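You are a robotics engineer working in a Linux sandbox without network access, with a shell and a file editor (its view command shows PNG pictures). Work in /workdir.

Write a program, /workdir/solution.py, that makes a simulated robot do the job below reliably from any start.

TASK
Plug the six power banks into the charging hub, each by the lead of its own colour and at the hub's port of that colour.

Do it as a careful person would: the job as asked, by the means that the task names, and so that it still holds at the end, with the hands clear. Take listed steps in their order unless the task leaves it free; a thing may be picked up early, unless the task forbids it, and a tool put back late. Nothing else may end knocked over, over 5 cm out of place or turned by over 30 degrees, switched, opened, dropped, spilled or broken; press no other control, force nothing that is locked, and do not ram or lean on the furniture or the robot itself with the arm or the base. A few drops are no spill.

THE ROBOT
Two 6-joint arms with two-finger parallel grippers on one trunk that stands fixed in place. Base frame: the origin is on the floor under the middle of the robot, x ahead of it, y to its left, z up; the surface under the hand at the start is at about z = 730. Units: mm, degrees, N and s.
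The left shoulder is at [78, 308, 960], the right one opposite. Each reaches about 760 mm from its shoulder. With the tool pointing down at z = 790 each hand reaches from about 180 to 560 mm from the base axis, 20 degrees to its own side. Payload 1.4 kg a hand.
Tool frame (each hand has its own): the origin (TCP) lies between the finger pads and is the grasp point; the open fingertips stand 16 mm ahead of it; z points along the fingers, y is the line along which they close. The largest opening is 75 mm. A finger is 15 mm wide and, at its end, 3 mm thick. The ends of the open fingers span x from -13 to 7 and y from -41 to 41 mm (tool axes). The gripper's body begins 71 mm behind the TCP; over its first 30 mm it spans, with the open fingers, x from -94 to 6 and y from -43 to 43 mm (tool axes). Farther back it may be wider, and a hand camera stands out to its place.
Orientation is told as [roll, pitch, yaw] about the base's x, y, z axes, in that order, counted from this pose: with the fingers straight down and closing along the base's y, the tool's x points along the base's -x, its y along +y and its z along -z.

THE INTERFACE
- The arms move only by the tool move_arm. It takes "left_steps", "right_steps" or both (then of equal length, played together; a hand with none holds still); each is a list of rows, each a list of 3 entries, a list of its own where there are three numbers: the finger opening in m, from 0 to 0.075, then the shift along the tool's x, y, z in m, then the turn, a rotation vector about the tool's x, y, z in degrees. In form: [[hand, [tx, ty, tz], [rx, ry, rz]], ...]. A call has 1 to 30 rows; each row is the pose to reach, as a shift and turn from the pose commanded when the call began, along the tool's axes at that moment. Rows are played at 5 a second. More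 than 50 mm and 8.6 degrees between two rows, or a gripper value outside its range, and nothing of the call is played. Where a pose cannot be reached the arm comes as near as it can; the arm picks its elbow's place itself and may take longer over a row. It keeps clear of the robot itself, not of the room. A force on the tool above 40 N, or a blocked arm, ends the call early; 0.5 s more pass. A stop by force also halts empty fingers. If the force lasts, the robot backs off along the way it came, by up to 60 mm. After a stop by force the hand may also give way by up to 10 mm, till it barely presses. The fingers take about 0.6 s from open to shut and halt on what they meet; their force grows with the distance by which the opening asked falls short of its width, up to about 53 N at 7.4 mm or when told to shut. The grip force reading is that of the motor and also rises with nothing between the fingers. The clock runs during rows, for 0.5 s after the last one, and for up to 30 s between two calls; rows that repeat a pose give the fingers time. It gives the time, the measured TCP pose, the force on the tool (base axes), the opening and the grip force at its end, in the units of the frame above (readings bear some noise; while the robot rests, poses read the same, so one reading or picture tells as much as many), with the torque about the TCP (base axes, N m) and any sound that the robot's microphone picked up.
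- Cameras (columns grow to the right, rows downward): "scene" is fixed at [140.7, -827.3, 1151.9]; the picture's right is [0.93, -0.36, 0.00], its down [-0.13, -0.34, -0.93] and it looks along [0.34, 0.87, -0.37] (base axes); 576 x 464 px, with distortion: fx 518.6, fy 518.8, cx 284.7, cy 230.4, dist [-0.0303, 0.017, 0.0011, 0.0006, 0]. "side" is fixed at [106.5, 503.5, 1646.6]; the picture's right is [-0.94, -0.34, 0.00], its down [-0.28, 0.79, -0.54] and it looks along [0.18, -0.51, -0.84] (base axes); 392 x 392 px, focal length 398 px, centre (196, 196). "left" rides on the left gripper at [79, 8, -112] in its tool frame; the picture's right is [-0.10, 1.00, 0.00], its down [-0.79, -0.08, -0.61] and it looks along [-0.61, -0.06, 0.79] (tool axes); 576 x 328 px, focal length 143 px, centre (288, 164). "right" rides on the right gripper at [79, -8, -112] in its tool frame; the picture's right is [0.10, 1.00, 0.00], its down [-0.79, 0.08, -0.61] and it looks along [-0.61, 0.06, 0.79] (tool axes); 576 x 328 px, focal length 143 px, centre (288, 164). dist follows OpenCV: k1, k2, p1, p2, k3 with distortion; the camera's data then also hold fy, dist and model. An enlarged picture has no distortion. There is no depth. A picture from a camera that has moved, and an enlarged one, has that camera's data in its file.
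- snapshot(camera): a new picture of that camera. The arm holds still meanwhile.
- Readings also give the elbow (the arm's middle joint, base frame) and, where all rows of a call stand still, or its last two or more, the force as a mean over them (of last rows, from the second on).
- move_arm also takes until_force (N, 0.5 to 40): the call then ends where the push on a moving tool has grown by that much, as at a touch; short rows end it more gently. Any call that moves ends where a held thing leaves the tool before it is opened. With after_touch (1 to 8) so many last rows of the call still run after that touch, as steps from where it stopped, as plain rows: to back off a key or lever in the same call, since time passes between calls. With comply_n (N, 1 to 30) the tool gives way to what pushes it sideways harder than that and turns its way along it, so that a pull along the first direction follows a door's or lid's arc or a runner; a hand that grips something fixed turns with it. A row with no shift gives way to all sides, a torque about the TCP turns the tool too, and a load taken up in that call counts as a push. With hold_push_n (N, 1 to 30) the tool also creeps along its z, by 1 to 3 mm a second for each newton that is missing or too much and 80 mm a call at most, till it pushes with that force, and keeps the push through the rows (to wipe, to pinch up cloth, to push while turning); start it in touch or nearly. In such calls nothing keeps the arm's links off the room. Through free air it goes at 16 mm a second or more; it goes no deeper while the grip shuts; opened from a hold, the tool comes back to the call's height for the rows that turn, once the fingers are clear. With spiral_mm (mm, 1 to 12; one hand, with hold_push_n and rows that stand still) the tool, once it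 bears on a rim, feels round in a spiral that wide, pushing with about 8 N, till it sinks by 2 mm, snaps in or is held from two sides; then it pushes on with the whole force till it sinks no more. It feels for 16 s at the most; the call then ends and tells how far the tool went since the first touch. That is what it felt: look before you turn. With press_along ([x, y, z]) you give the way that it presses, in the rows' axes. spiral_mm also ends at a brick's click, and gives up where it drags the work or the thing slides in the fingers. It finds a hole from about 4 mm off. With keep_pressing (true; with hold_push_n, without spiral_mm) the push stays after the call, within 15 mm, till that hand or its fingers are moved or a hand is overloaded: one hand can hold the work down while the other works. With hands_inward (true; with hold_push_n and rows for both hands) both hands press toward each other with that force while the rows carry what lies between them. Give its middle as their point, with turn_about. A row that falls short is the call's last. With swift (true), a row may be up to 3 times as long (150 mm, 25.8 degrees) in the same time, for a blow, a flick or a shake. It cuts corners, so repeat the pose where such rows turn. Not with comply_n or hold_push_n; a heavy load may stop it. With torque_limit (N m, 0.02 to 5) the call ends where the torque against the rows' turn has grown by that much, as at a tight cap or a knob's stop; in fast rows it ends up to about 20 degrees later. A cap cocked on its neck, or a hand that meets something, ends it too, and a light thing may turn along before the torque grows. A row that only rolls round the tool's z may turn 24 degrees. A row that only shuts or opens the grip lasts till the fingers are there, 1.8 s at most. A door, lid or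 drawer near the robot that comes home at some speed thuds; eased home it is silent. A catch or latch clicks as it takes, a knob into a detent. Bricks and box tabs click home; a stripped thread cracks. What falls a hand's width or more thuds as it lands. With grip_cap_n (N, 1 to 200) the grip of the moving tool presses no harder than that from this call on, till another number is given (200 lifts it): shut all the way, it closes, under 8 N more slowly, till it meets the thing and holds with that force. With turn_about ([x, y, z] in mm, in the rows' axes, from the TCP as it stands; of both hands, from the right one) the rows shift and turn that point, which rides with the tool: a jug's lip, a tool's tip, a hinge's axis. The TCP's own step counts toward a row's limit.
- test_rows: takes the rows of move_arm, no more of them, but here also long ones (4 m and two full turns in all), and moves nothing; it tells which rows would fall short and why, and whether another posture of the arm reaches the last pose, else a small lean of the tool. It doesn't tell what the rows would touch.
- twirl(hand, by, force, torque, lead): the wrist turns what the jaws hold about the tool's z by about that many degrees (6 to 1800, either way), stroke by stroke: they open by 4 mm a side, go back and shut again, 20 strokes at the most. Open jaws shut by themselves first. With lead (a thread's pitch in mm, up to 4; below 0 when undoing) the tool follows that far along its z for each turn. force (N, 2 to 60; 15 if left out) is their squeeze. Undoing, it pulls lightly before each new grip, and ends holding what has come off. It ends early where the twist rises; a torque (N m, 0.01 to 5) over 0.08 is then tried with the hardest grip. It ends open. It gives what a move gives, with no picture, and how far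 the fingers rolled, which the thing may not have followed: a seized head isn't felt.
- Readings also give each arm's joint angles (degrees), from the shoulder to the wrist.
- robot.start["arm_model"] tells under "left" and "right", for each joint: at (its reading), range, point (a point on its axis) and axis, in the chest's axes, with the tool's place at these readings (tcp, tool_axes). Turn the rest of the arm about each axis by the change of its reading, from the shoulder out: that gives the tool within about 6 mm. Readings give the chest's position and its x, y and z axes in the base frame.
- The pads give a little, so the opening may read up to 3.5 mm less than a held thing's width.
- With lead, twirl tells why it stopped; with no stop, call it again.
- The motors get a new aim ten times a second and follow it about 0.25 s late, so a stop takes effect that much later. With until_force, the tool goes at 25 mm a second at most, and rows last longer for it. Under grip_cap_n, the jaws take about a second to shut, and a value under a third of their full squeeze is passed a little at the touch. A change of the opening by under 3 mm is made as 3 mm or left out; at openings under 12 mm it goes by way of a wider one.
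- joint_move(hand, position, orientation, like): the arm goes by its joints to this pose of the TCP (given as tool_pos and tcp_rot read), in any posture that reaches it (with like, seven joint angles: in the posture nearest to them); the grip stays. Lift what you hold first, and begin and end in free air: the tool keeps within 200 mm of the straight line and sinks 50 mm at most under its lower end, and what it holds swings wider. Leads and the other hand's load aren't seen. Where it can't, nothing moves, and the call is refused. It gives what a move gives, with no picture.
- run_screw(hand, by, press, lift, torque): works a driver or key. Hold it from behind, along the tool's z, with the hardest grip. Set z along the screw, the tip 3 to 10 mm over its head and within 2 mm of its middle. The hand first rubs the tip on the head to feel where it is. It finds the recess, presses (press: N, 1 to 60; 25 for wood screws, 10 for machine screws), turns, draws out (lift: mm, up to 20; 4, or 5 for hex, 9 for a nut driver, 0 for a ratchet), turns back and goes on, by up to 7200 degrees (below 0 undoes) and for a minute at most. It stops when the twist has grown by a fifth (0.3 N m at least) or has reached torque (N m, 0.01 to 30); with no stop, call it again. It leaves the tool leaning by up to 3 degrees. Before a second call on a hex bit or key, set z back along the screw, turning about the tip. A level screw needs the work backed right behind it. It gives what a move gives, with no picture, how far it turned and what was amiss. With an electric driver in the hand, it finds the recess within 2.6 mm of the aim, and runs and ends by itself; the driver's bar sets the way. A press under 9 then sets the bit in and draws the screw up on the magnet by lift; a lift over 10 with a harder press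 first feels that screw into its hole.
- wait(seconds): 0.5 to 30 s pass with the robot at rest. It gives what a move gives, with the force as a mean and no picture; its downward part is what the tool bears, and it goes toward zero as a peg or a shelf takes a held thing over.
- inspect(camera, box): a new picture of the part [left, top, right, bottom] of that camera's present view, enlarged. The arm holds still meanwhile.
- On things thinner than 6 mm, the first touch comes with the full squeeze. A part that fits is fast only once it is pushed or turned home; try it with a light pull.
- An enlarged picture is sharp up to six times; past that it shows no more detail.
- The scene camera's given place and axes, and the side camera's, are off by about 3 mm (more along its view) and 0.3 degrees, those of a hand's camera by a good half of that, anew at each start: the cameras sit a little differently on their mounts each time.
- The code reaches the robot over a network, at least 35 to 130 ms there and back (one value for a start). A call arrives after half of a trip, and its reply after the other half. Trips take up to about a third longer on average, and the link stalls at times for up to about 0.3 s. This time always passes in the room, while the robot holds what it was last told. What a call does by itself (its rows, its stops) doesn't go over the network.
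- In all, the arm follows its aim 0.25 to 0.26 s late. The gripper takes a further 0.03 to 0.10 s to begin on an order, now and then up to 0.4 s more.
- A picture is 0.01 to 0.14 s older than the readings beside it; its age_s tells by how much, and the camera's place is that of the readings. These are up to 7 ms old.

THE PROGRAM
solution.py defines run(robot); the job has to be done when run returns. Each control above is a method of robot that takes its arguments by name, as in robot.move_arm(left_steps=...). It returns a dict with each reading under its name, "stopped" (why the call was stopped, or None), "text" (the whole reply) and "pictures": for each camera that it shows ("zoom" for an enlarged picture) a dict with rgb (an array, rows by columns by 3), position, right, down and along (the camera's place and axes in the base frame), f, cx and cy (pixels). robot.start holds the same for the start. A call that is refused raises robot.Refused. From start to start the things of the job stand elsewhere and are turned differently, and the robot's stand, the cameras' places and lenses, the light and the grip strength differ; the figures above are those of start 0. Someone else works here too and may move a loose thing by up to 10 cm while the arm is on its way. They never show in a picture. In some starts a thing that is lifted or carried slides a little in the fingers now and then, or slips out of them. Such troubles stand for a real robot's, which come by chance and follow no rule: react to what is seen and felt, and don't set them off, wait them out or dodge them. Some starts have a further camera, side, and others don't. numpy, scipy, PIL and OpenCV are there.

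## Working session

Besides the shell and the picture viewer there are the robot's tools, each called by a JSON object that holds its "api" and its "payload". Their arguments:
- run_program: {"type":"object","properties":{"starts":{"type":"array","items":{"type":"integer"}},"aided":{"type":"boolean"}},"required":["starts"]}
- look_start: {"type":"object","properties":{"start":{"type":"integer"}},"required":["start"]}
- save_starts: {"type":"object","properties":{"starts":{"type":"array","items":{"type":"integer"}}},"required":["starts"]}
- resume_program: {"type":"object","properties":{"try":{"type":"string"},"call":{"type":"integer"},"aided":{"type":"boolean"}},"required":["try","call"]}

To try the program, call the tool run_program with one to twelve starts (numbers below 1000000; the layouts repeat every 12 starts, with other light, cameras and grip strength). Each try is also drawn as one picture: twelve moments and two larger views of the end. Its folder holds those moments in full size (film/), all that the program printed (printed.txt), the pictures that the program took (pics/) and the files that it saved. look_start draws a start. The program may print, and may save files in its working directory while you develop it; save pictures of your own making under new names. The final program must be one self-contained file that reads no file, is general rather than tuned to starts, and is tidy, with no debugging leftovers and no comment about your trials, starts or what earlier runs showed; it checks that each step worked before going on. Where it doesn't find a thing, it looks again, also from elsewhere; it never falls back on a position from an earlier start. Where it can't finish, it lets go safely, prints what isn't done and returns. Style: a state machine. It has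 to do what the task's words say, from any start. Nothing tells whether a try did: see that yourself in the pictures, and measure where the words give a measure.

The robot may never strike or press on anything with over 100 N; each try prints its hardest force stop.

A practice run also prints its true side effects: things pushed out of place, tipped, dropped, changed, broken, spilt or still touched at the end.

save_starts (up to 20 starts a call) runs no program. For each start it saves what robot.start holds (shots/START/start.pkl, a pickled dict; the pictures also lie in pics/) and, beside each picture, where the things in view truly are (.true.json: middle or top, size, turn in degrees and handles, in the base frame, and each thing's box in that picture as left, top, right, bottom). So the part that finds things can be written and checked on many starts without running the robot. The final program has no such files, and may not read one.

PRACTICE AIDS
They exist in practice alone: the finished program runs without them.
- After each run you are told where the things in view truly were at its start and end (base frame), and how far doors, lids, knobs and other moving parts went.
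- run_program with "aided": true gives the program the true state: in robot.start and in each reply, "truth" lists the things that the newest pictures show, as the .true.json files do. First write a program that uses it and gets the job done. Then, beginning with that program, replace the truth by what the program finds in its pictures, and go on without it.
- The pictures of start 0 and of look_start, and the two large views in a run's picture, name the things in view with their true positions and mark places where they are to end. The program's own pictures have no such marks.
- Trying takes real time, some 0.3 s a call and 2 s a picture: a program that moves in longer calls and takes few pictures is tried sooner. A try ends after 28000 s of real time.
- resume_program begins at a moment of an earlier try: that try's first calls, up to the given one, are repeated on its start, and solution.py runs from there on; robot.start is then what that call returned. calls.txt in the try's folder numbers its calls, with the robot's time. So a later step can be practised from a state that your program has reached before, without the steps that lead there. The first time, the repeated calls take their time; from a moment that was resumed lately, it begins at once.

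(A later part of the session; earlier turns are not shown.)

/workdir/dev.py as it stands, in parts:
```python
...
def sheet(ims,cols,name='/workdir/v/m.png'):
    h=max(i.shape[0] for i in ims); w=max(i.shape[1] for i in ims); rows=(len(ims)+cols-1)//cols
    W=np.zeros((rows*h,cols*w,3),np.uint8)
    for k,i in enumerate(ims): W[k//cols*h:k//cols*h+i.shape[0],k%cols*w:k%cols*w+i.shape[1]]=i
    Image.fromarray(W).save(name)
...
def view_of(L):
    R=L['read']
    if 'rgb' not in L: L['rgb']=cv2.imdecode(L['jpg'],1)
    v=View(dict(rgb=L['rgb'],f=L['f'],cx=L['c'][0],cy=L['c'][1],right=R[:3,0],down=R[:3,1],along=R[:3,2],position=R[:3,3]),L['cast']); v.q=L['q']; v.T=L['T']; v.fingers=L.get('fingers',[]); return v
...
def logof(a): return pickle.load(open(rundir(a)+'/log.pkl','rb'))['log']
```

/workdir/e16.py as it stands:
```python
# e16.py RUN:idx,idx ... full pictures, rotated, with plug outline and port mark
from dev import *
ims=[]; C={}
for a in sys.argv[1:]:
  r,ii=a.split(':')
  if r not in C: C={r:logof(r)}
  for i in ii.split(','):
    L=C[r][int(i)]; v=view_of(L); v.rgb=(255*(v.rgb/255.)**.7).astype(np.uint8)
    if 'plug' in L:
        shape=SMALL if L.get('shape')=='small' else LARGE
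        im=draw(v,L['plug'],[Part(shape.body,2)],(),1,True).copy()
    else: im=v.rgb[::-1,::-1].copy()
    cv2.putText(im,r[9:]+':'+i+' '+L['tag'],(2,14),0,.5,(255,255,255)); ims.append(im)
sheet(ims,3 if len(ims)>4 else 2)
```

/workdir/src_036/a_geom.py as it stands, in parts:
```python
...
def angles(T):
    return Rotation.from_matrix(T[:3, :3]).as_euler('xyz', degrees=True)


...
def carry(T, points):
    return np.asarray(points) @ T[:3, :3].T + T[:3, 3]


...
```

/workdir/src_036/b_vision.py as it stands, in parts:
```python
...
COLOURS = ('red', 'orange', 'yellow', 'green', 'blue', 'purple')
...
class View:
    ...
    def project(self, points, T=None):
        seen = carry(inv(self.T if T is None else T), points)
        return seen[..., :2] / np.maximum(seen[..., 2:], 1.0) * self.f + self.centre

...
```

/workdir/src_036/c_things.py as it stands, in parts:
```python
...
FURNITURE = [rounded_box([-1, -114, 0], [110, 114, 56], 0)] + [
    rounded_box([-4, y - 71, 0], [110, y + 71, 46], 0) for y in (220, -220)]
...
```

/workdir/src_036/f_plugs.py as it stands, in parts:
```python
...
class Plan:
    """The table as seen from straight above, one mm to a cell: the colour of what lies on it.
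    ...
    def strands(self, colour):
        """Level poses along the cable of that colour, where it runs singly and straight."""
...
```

View /workdir/v/m.png

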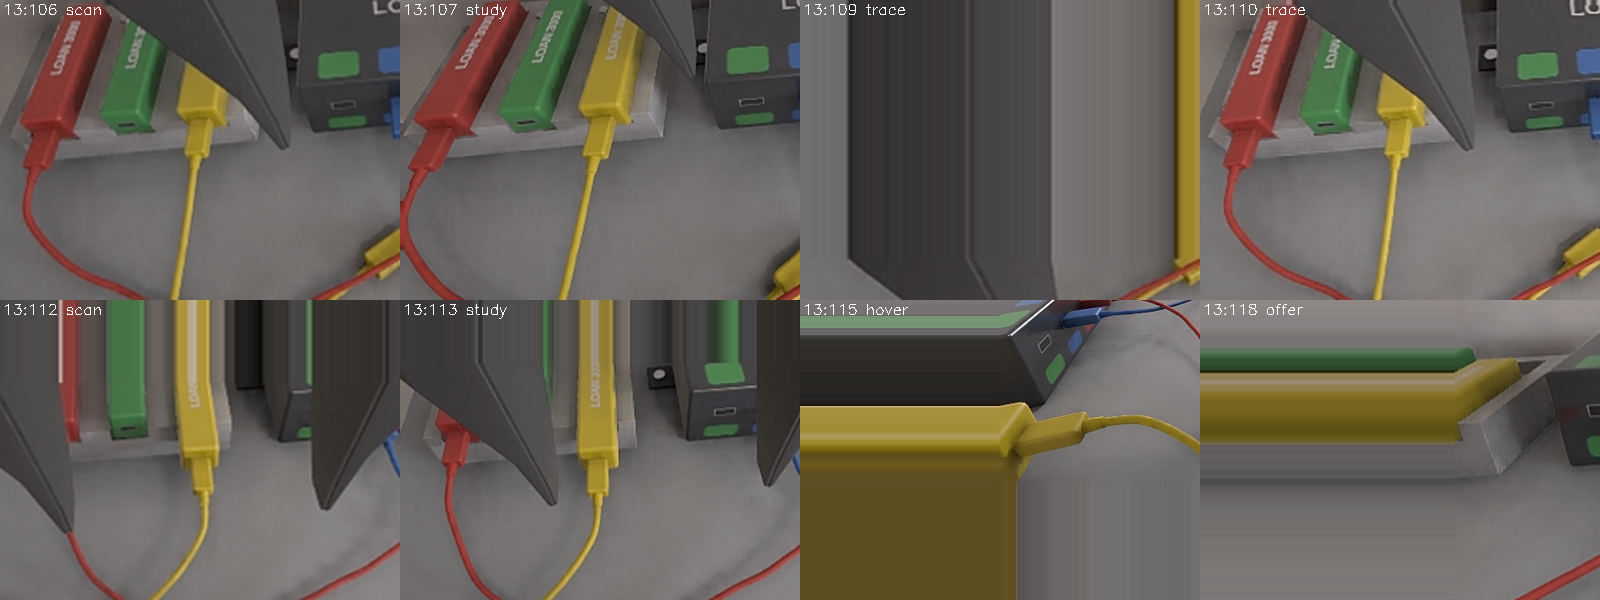

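```bash
cd /workdir && python - <<'E'
from dev import *
L=logof('037_start13'); ims=[]
for i in (110,111):
    l=L[i]; v=view_of(l); im=(255*(v.rgb/255.)**.7).astype(np.uint8)
    for p in L[110]['line']: cv2.circle(im,tuple(map(int,v.project(p+[0,0,3]))),1,(255,255,255),-1)
    for p,c in (([-138.1,175.5,3],(0,255,255)),([-171.7,301,3],(255,0,255))): cv2.circle(im,tuple(map(int,v.project(np.array(p)))),5,c,1)
    if i==111:
        for s in Plan(v,FURNITURE).strands(4):
            cv2.circle(im,tuple(map(int,v.project(s[:3,3]+[0,0,3]))),3,(0,0,255),1); print(s[:2,3].round(),angles(s)[2].round(),carry(inv(s),np.array([-138.1,175.5,0])).round(1))
    ims.append(im[::-1,::-1].copy())
print(COLOURS)
sheet(ims,2)
E
```

```text
('red', 'orange', 'yellow', 'green', 'blue', 'purple')
```

```bash
cd /workdir && python - <<'E'
from dev import *
L=logof('037_start13'); ims=[]
for i in (110,111):
    l=L[i]; v=view_of(l); im=(255*(v.rgb/255.)**.7).astype(np.uint8)
    for p in L[110]['line']: cv2.circle(im,tuple(map(int,v.project(p+[0,0,3]))),1,(255,255,255),-1)
    for p,c in (([-138.1,175.5,3],(0,255,255)),([-171.7,301,3],(255,0,255))): cv2.circle(im,tuple(map(int,v.project(np.array(p)))),5,c,1)
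    if i==111:
        for s in Plan(v,FURNITURE).strands(2):
            cv2.circle(im,tuple(map(int,v.project(s[:3,3]+[0,0,3]))),3,(0,0,255),1); print(s[:2,3].round(),angles(s)[2].round(),carry(inv(s),np.array([-138.1,175.5,0])).round(1))
    ims.append(cv2.resize(im[::-1,::-1].copy(),None,fx=1.4,fy=1.4))
sheet(ims,2)
E
```

```text
[-219.  204.] -56.0 [68.5 51.6  0. ]
[-212.  197.] -29.0 [75.1 16.4  0. ]
[-216.  200.] -39.0 [75.4 30.   0. ]
[-218.  202.] -49.0 [72.2 42.9  0. ]
[-209.  196.] -25.0 [73.1 11.9  0. ]
[-210.  196.] -26.0 [73.7 13.   0. ]
[-202.  193.] -23.0 [66.   8.7  0. ]
[-195.  190.] -21.0 [58.4  7.5  0. ]
[-196.  190.] -22.0 [58.7  7.8  0. ]
[-189.  187.] -21.0 [51.4  7.2  0. ]
[-189.  188.] -21.0 [52.3  7.   0. ]
[-176.  183.] -22.0 [38.2  7.3  0. ]
[-181.  185.] -21.0 [43.7  7.1  0. ]
[-177.  216.] -47.0 [56.2  0.6  0. ]
[-174.  182.] -21.0 [36.1  7.1  0. ]
[-175.  182.] -21.0 [36.8  7.2  0. ]
[-171.  210.] -46.0 [47.8 -0.5  0. ]
[-174.  213.] -47.0 [51.9  0.   0. ]
[-176.  216.] -47.0 [55.2 -0.1  0. ]
[-167.  179.] -20.0 [28.8  6.5  0. ]
[-164.  202.] -50.0 [37.   2.2  0. ]
[-167.  206.] -48.0 [42.1  0.8  0. ]
[-169.  209.] -47.0 [45.6 -0.2  0. ]
[-157.  176.] -18.0 [18.4  5.5  0. ]
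[-160.  177.] -19.0 [21.6  5.9  0. ]
[-159.  196.] -51.0 [28.9  3.1  0. ]
[-160.  198.] -52.0 [31.2  3.2  0. ]
[-153.  189.] -55.0 [19.2  4.5  0. ]
[-153.  189.] -52.0 [20.3  3.3  0. ]
[-139.  158.] -71.0 [-16.3   6.2   0. ]
[-134.  146.] -67.0 [-28.6   7.7   0. ]
[-137.  154.] -69.0 [-20.7   6.7   0. ]
[-138.  156.] -70.0 [-18.5   6.6   0. ]
[-127.  132.] -62.0 [-43.8  10.8   0. ]
[-131.  140.] -65.0 [-35.   9.   0.]
[-132.  141.] -65.0 [-34.2   8.9   0. ]
[-134.  147.] -67.0 [-27.9   7.6   0. ]
[-121.  119.] -64.0 [-58.5   8.9   0. ]
[-124.  125.] -62.0 [-51.7  10.6   0. ]
[-124.  127.] -62.0 [-49.6  10.8   0. ]
[-127.  132.] -62.0 [-43.3  10.9   0. ]
[-126.  171.] -2.0 [-12.2   4.1   0. ]
[-114.  105.] -61.0 [-73.1  12.3   0. ]
[-117.  111.] -63.0 [-67.2  10.2   0. ]
[-118.  113.] -64.0 [-65.3   9.3   0. ]
[-120.  119.] -64.0 [-58.9   9.2   0. ]
[-119.  170.] -6.0 [-19.7   2.9   0. ]
[-110.   99.] -61.0 [-80.  13.   0.]
[-112.  102.] -61.0 [-77.4  12.6   0. ]
[-114.  105.] -61.0 [-73.5  12.2   0. ]
[-111.  169.] -11.0 [-27.9   1.1   0. ]
[-112.  170.] -10.0 [-26.9   1.2   0. ]
[-105.  168.] -10.0 [-34.1   1.1   0. ]
[-105.  168.] -10.0 [-33.8   1.2   0. ]
[-98. 167.] -9.0 [-41.3   2.1   0. ]
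[-98. 167.] -9.0 [-40.8   2.1   0. ]
[-91. 166.] -9.0 [-48.3   2.2   0. ]
[-91. 166.] -8.0 [-47.8   2.5   0. ]
[-84. 165.] -10.0 [-55.5   1.6   0. ]
[-77. 164.] -10.0 [-62.5   1.2   0. ]
[-70. 163.] -9.0 [-69.7   2.3   0. ]
[-70. 163.] -9.0 [-69.6   2.3   0. ]
[-63. 162.] -8.0 [-76.6   3.4   0. ]
[-63. 162.] -8.0 [-76.4   3.6   0. ]
[-56. 161.] -8.0 [-83.8   3.9   0. ]
[-56. 161.] -7.0 [-83.5   4.1   0. ]
[-49. 160.] -8.0 [-90.7   3.7   0. ]
[-49. 160.] -7.0 [-90.4   4.5   0. ]
[-42. 159.] -6.0 [-97.6   6.    0. ]
[-42. 159.] -6.0 [-97.2   5.9   0. ]
[-35. 158.] -5.0 [-104.4    8.8    0. ]
[-35. 158.] -4.0 [-103.9    9.2    0. ]
[-28. 158.] -3.0 [-111.    12.3    0. ]
[-21. 157.] -2.0 [-118.1   13.2    0. ]
```

View /workdir/v/m.png

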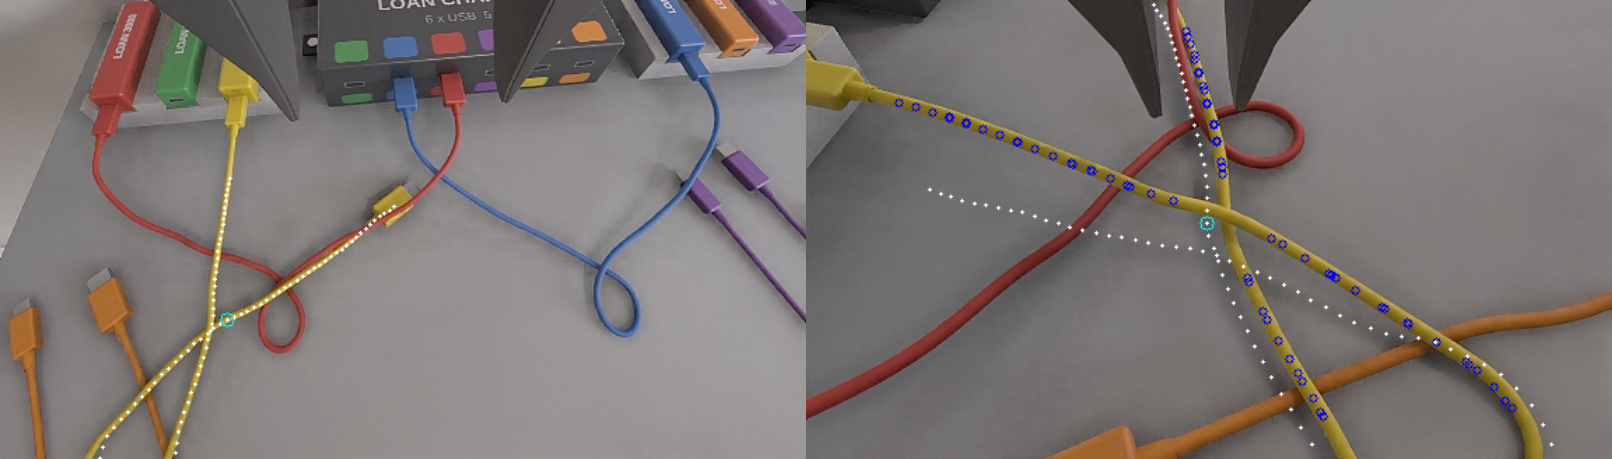

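```bash
cd /workdir && cat src/e_survey.py src/c_things.py; python e16.py 037_start20:214,215,216,222,226 036_start23:170,175,179,184; sed -n '/> study orange small plug @373/,/> study orange small plug @489/p' runs/036_start23/out.txt | cut -c1-200
```

```text
class Station:
    """Finds the hub and the banks, and by them the offsets of the arms' joints."""

    def __init__(self, arms):
        self.arms = arms
        self.sightings = []
        self.hub_colours = None
        self.bank_ports = {}

    def parts(self, without=()):
        """The parts of the hub and of the banks, without the banks of these colours."""
        return hub_parts(self.hub_colours) + [part for colour, slot in self.bank_ports.items() if colour not in without
                                              for part in bank_parts(colour, pose([0, slot, 0]))]

    def sight(self, arm, view):
        """Finds the hub in a view, and keeps the place of its labels there for the calibration."""
        score, T, labels = match_labels(view)
        colours = self.hub_colours or [labels.get(k, labels.get(k + 6, [None]))[0] for k in range(6)]
        missing = set(range(6)) - set(colours)
        if score < 6 or len(missing) > 1 or len(missing) != colours.count(None):
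            return False
        colours = [missing.pop() if colour is None else int(colour) for colour in colours]
        marks, pixels = LABELS[list(labels)], np.array([pixel for _, pixel in labels.values()])

        def swung(x):
            return pose(x[:3] + T[:3, 3], turn(x[3:]) @ T[:3, :3])

        T = view.T = swung(least_squares(lambda x: np.r_[(view.project(marks, swung(x)) - pixels).ravel(), x / 10],
                                         np.zeros(6), loss='soft_l1').x)
        fit = Fit([view], hub_parts(colours), lambda x, _: T @ inv(swung(x)), [4, 4, 4, 1, 1, 1], (3, 2, 1, 0.7))
        if fit.matched < 250:
            return False
        view.T = swung(fit.x)
        if self.hub_colours is None:
            self.hub_colours = colours
            rough = view.read @ inv(view.T)
            for each in self.arms:
                each.station = pose([*rough[:2, 3], each.station[2, 3]], euler(yaw=angles(rough)[2]))
        self.sightings.append((arm, view, marks, view.project(marks)))
        self.calibrate()
        return True

    def calibrate(self):
        def misfit(x):
            for arm, offsets in zip(self.arms, x[4:].reshape(2, 6)):
                arm.station = pose(x[:3], euler(yaw=x[3]))
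                arm.offsets = arm.usual_offsets = offsets
            seen = [(view.project(marks, arm.correction(view.q) @ view.read) - pixels).ravel() * 200 / view.f
                    for arm, view, marks, pixels in self.sightings]
            return np.concatenate(seen + [x[4:] / 2, [(x[2] - TABLE_LEVEL) / 3]])

        left, right = self.arms
        guess = np.r_[left.station[:3, 3], angles(left.station)[2], left.usual_offsets, right.usual_offsets]
        misfit(least_squares(misfit, guess, loss='soft_l1').x)

    def sight_banks(self, view):
        """Finds the banks in a view. Each one that shows gives the place of the port of its colour."""
        for slot in BANK_PORTS:
            face = np.array([[0, slot + y, z] for y in (-8, -4, 0, 4, 8) for z in (26, 39, 42)])
            kinds = cv2.remap(view.kind, view.project(face)[None].astype(np.float32), None, cv2.INTER_NEAREST, borderValue=-1)
            votes = np.bincount(kinds[kinds >= 0], minlength=len(COLOURS))
            colour = int(votes.argmax())
            if votes.max() >= 9 and colour not in self.bank_ports:
                fit = Fit([view], bank_parts(colour, pose([0, slot, 0])), lambda x, _: pose(x), [2, 2, 1], (4, 2, 1, 0.7))
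                if fit.matched >= 30:
                    self.bank_ports[colour] = slot

    def bank_as_seen(self, view, colour):
        """The parts of a bank where a view shows them, as its lead may have drawn it some way out of the rack."""
        found = []
        for out in range(0, 31, 5):
            start = pose([-out, self.bank_ports[colour], 0])

            def slid(x, _=None):
                return start @ pose(x[:3], euler(yaw=x[3])) @ inv(start)

            fit = Fit([view], bank_parts(colour, start), slid, [3, 1.5, 0.7, 1], (3, 1.5, 0.7, 0.7))
            found.append((fit.matched - out / 3, slid(fit.x) @ start))
        matched, T = max(found, key=lambda each: each[0])
        dbg('  bank', COLOURS[colour], T[:3, 3], angles(T)[2].round(1), int(matched))  #D
        return bank_parts(colour, T) if matched >= 15 else []


# ---------------------------------------------------------------- the things
# The station's frame has its origin on the table under the middle of the hub's front, x into the hub, z up.

PORT_HEIGHT = 33.0
LEAD_LENGTH = 440.0
LEG = 222.0  # a loose lead lies as a U; this far its plugs are from the bend
HUB_PORTS = (2.5 - np.arange(6)) * 36.0
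BANK_PORTS = np.array([265.0, 220.0, 175.0, -175.0, -220.0, -265.0])
LABELS = np.array([[0, y, 11.8] for y in HUB_PORTS] + [[15.0, y, 54.85] for y in HUB_PORTS])
FURNITURE = [rounded_box([-1, -114, 0], [110, 114, 56], 0)] + [
    rounded_box([-4, y - 71, 0], [110, y + 71, 46], 0) for y in (220, -220)]


class Shape:
    """A kind of plug. Its frame lies in the middle of its body, with x toward the metal tip."""

    def __init__(self, name, size, shell, force):
        self.name, self.half, self.seated, self.force = name, np.array(size) / 2, shell - 0.5, force
        self.tip = np.array([size[0] / 2 + shell, 0, 0])
        self.body = rounded_box(-self.half, self.half, 2.2)
        self.bounds = rounded_box(-self.half - [10, 0, 0], self.half + [shell, 0, 0], 0)


LARGE = Shape('large', (25.7, 15.9, 8.9), 9.0, 22)
SMALL = Shape('small', (23.8, 12.35, 8.0), 6.5, 21)


def hub_parts(colours):
    parts = []
    for y, colour in zip(HUB_PORTS, colours):
        parts.append(Part(rounded_box([0, y - 12, 5.45], [0, y + 12, 18.2], 3.8), colour))
        parts.append(Part(rounded_box([5.65, y - 12, 54.85], [24.3, y + 12, 54.85], 3.9), colour))
        parts.append(Part(rounded_box([0, y - 6.93, PORT_HEIGHT - 3.27], [0, y + 6.93, PORT_HEIGHT + 3.27], 0), None))
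    return parts


def bank_parts(colour, T):
    """The port and the body of a bank. T is the level pose under the middle of its front."""
    port = rounded_box([0, -5.35, PORT_HEIGHT - 2.55], [0, 5.35, PORT_HEIGHT + 2.55], 0)
    return [Part(carry(T, port), colour, hole=True),
            Part(carry(T, rounded_box([0, -11.85, 21.3], [94.5, 11.85, 44.6], 3.0)), colour,
                 shown=lambda points: (points[:, 2] > 34) | (points[:, 0] < T[0, 3] + 1.5))]


def match_labels(view):
    """Lays the hub's two rows of labels onto the patches of a view.

    Gives a score, the camera's pose that goes with it, and for each label that is seen its colour and pixel.
    """
    patches = view.patches()
    best = (0, None, {})
    if len(patches) < 6:
        return best
    colours, pixels = (np.array(column) for column in zip(*patches))
    spots = view.on_level(pixels, LABELS[0, 2])
    for a, b in np.ndindex(len(spots), len(spots)):
        line = spots[a] - spots[b]
        if line[1] <= 1.5 * abs(line[0]) or colours[a] == colours[b]:
            continue
        facing = euler(yaw=np.degrees(np.arctan2(line[0], line[1])))
        for apart in range(2, 6):
            stretch = (HUB_PORTS[0] - HUB_PORTS[apart]) / norm(line)
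            for first in range(6 - apart if 0.8 < stretch < 1.25 else 0):
                T = pose(LABELS[first] + facing @ (view.T[:3, 3] - spots[a]) * stretch, facing @ view.T[:3, :3])
                off = norm(view.project(LABELS, T)[:, None] - pixels, axis=2) * norm(LABELS[first] - T[:3, 3]) / view.f
                nearest, hit = off.argmin(1), off.min(1) < 8
                same = (colours[nearest[:6]] == colours[nearest[6:]])[hit[:6] & hit[6:]]
                score = hit.sum() + same.sum() - 3 * (~same).sum() - off.min(1)[hit].mean() / 8
                if score > best[0]:
                    best = (score, T, {k: patches[nearest[k]] for k in np.flatnonzero(hit)})
    return best
> study orange small plug @373 507s
  study [-171.2 126.8 3.9] [-0.2 0.1 73.7] 1.30 #142
  grasp right firm tilt 30 play 14 sweep 0 cost -0.0 first -0.0 snag 0 shove 0 
  lying 0.89 [-1.3 -3.6 1.5] 5.4 [0.0 0.5 75.2] corner [10.4 -7.8 53.9] #144
  err [0.4 -0.0 0.9]
  lying 0.89 [-0.3 -1.3 -0.6] 4.7 [0.1 0.2 75.2] corner [1.8 -0.1 -1.2] #145
  gap 11.3 [1.9 0.1 -1.7]
> offer  @388 525s
  held 0.68 [1.9 1.1 0.6] [-1.3 -1.9 3.0] gap 11.3 seat [0.0 1.1 1.8 -1.3 -2.2 3.0] #147
  bank blue [0.7 -175.3 0.0] -0.3 21
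  bank purple [2.1 -265.1 0.3] 0.5 23
  sighted True #148
  tip [1.7 0.8 0.2] #150 
  go [0.6 0.8 0.7]
  tip [2.9 0.7 0.5] #151 
  F 21
   ! 545.6 stopped in row 10 (right hand): the arm was blocked; the commanded pose is now the measured one None
  tip [-6.5 1.0 1.4] #152 
  F 25
> offer  @404 551s
  held 0.70 [-1.0 -0.3 1.0] [1.0 -0.5 0.1] gap 11.3 seat [-2.1 0.7 3.3 -0.3 -2.7 3.2] #154
  bank blue [2.7 -176.0 0.2] -0.0 29
  bank purple [4.0 -267.1 1.1] 0.2 38
  sighted True #155
  tip [5.3 -0.5 15.0] #157 
  held 0.58 [-0.0 0.0 -0.1] [1.8 2.7 1.6] gap 11.3 seat [-6.5 0.4 5.7 1.4 0.0 4.7] #154
  tip [1.1 0.8 10.9] #158 
  tip [0.5 1.2 11.0] #159 
  tip [0.5 1.4 -17.5] #160 
  tip [0.8 0.4 -17.4] #161 
  tip [0.6 -0.6 -13.7] #162 
  tip [0.6 -0.4 -6.3] #163 
  tip [0.6 1.0 -1.1] #164 
  go [0.6 1.0 -1.1]
  tip [0.6 1.6 -1.2] #165 
  F 21
> offer  @432 592s
  held 0.54 [0.8 0.3 1.5] [0.4 -3.6 3.3] gap 11.3 seat [-6.2 0.7 7.4 1.8 -3.7 8.0] #167
  BAD SEAT
> scan  @440 604s
choose o oS(-142,135,81):-0.0
> study orange small plug @443 609s
  study [-136.3 137.5 4.0] [1.8 -0.4 87.5] 1.33 #170
  grasp right firm tilt 30 play 14 sweep 0 cost -0.0 first -0.0 snag 9 shove 0 
  lying 0.82 [-7.1 -6.0 11.0] 15.0 [0.3 -7.1 93.2] corner [10.9 -27.3 42.5] #172
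  err [-0.1 -2.2 -4.6]
  lying 0.69 [1.9 -4.0 -2.0] 13.0 [0.2 -9.9 92.3] corner [5.0 -1.4 2.0] #173
  lying 0.63 [-0.0 0.4 -0.4] 12.6 [0.1 -9.7 92.7] corner [-4.5 -0.2 -5.8] #174
  lying 0.61 [-0.3 -0.3 -0.1] 12.5 [0.1 -9.8 92.8] corner [-2.4 -1.3 -3.4] #175
  gap 0.0 [-1.5 -1.0 -3.2]
TROUBLE the fingers shut to 0 mm on it
> scan  @463 633s
choose o oS(-137,138,96):-0.0
> study orange small plug @466 638s
  study [-138.4 138.4 4.0] [0.2 0.0 98.9] 1.16 #179
  grasp right firm tilt 30 play 14 sweep 0 cost -0.0 first 1.8 snag 8 shove 0 
  lying 0.79 [-3.0 -7.1 11.6] 15.6 [-0.8 -8.3 101.8] corner [5.8 -24.9 38.6] #181
  err [-1.3 -1.1 -8.1]
  lying 0.68 [1.4 -3.5 -1.8] 13.8 [-0.7 -10.7 101.3] corner [6.0 -4.1 8.2] #182
  lying 0.68 [0.1 -0.3 -0.5] 13.3 [-0.7 -10.3 101.0] corner [-3.9 -3.9 -0.7] #183
  lying 0.64 [-1.0 0.7 -0.1] 13.1 [-0.8 -10.2 101.4] corner [-2.9 -5.0 -0.8] #184
  gap 0.0 [-2.9 -5.1 -0.9]
TROUBLE the fingers shut to 0 mm on it
> scan  @486 661s
choose o oS(-137,138,96):-0.0
> study orange small plug @489 667s
```

View /workdir/v/m.png

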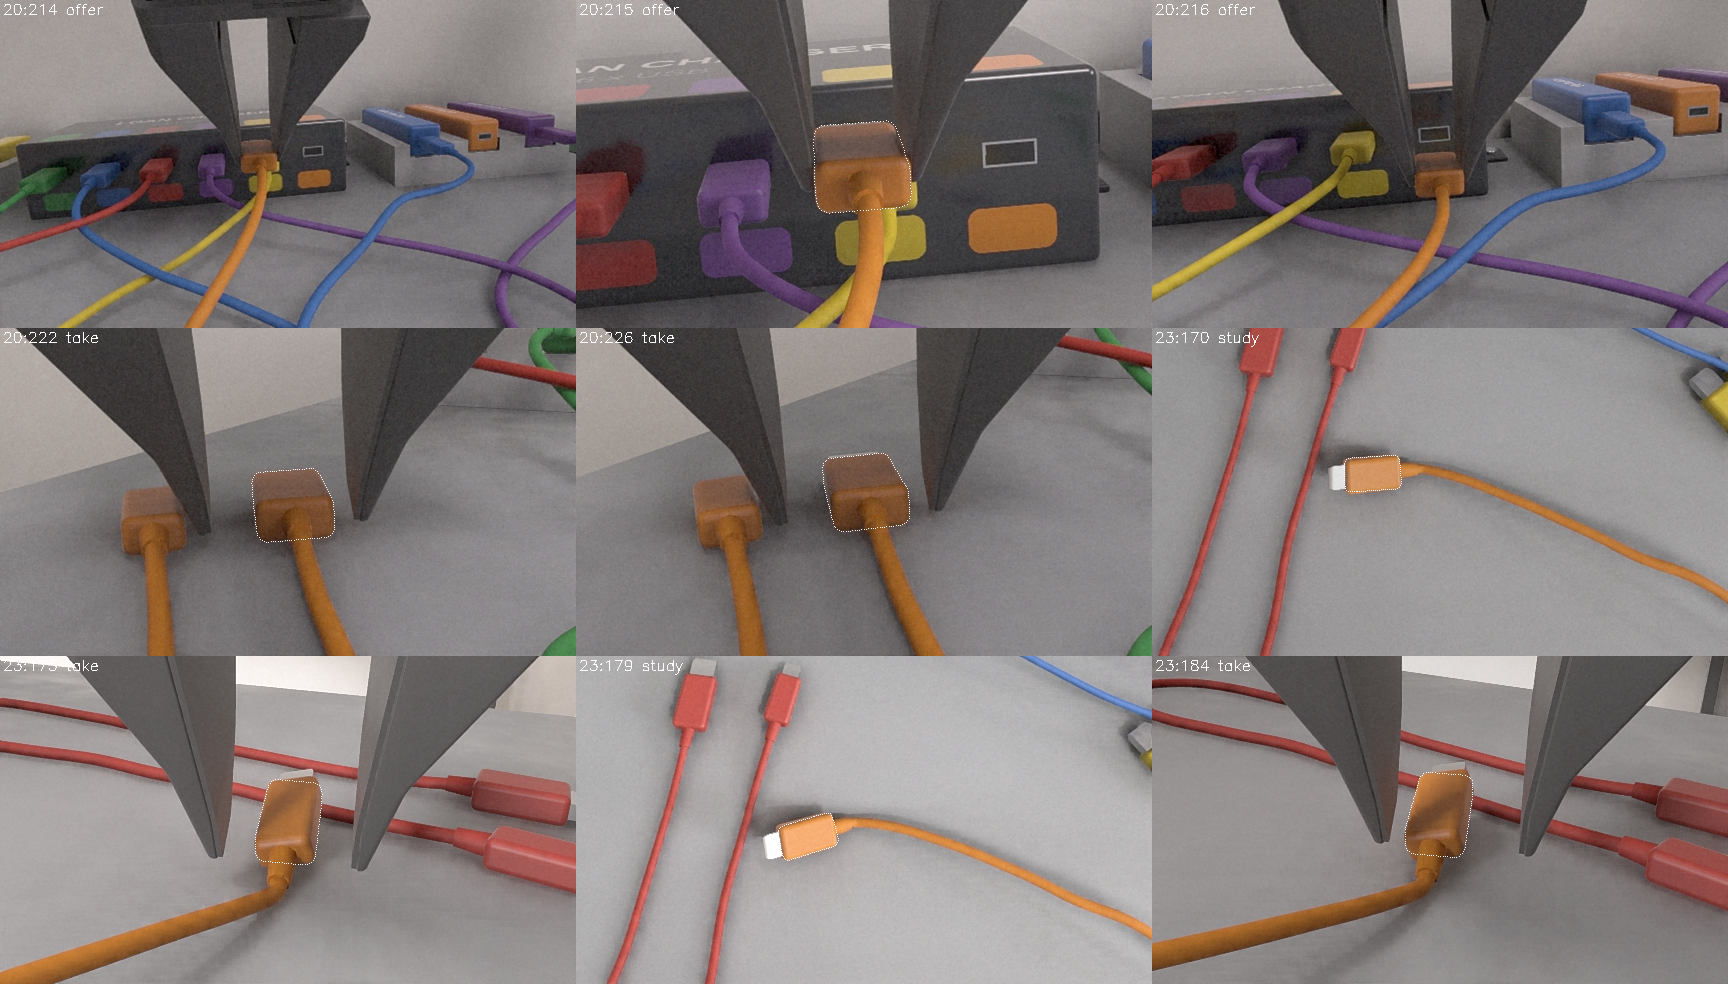

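```bash
cd /workdir && python e16.py 036_start23:148,150,151,152,154,155,157,158,160
```

```text
(no output)
```

View /workdir/v/m.png

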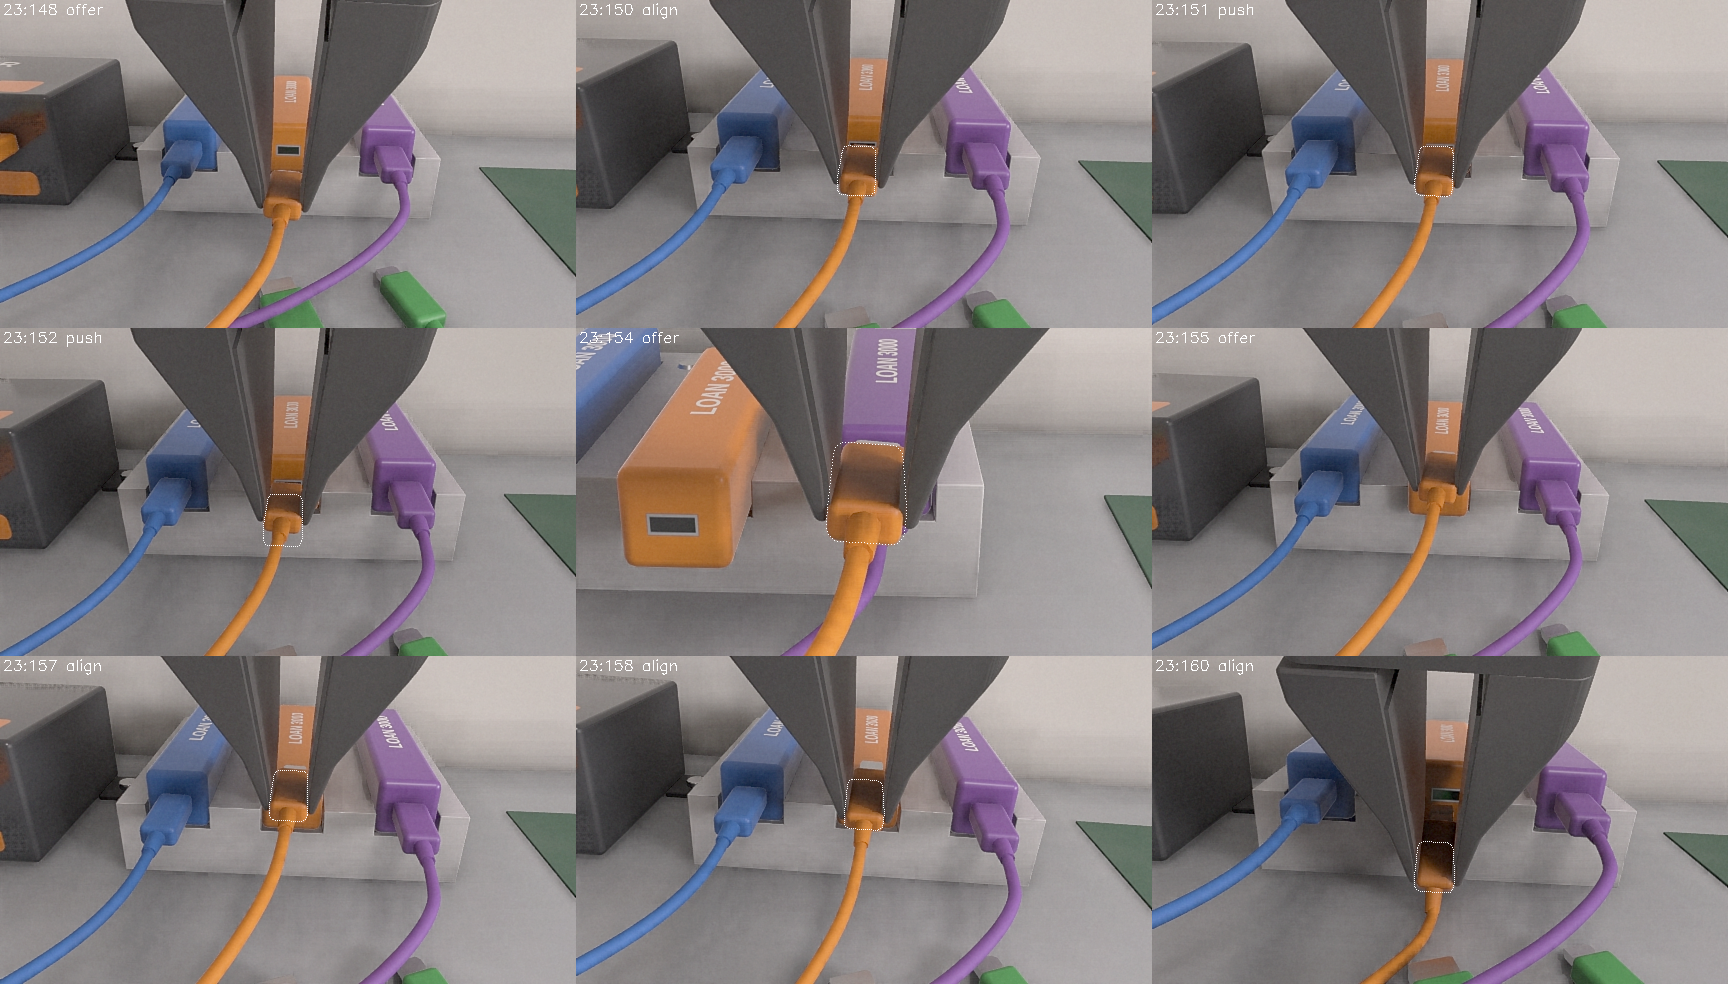

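```bash
cd /workdir && for s in 036_start12 036_start14 036_start18 036_start16 037_start17 037_start19 037_start21; do python e20.py $s | grep -a "==\|T:\|BAD\|lost\|!blk\|F2[5-9]\|F30\|real\|SHORT\|g[0-9]\.\|c[5-9]\.\|go[6-9]\|review" | cut -c1-200; done; python e16.py 036_start15:17,23,24,25,34,40,41,52,58
```

```text
== 36_start12
@35 oL trace HOIST R src(-56,234) at(-234,198) to(-310,100) c6.6 h286 y-70>-45#17 p2.5
review gL0.3 gS-0.5 bL-0.4 bS0.3 rL-0.4 rS0.5 pL0.1 pS2.3 yL-0.7 yS-0.5 oL-0.4 oS1.3
real 1546s cpu 78s calls 706 sim 950
== 36_start14
review gL0.3 gS0.8 bL-0.2 bS1.3 rL0.1 rS2.1 pL0.1 pS2.3 yL-1.0 yS-1.0 oL-0.4 oS1.3
real 1372s cpu 65s calls 681 sim 882
== 36_start18
review gL-0.2 gS1.5 bL0.1 bS0.0 rL-0.2 rS1.5 pL0.6 pS0.8 yL0.3 yS0.0 oL-0.2 oS-0.2
real 1255s cpu 41s calls 613 sim 752
== 36_start16
review gL0.3 gS1.0 bL-0.2 bS-0.2 rL-0.2 rS1.0 pL0.1 pS1.3 yL-0.7 yS1.0 oL-0.7 oS0.8
real 1293s cpu 43s calls 651 sim 794
== 37_start17
review gL0.6 gS0.8 bL0.1 bS0.8 rL0.1 rS1.0 pL0.6 pS2.1 yL-0.2 yS0.5 oL0.1 oS1.5
real 1050s cpu 43s calls 617 sim 782
== 37_start19
@74 rS trace L src(-166,22) at(-299,-3) by(38,-140) c6.5#33 p3.0
@372 bL trace HOIST L src(-148,-3) at(-204,190) to(-310,-60) c5.6 h246 y20>59#151 p3.2
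review gL0.3 gS0.5 bL0.8 bS1.0 rL0.1 rS0.3 pL1.1 pS0.0 yL-0.2 yS0.3 oL0.1 oS1.0
real 1370s cpu 112s calls 784 sim 1034
== 37_start21
@205 yL (-132,8,32) t1.02#79 L firm sw5 co2.2 sn10 ly2x0.40#82 T:it is not where it was seen
@381 bL trace HOIST R src(-53,47) at(-279,58) to(-330,60) c2.0 h222 y18>-45#147 p0.0 T:the fingers shut to 0 mm on its 
review gL0.1 gS1.0 bL0.3 bS-0.7 rL-0.2 rS0.8 pL0.3 pS1.3 yL-0.4 yS0.5 oL0.1 oS-0.5
real 1181s cpu 74s calls 715 sim 941
```

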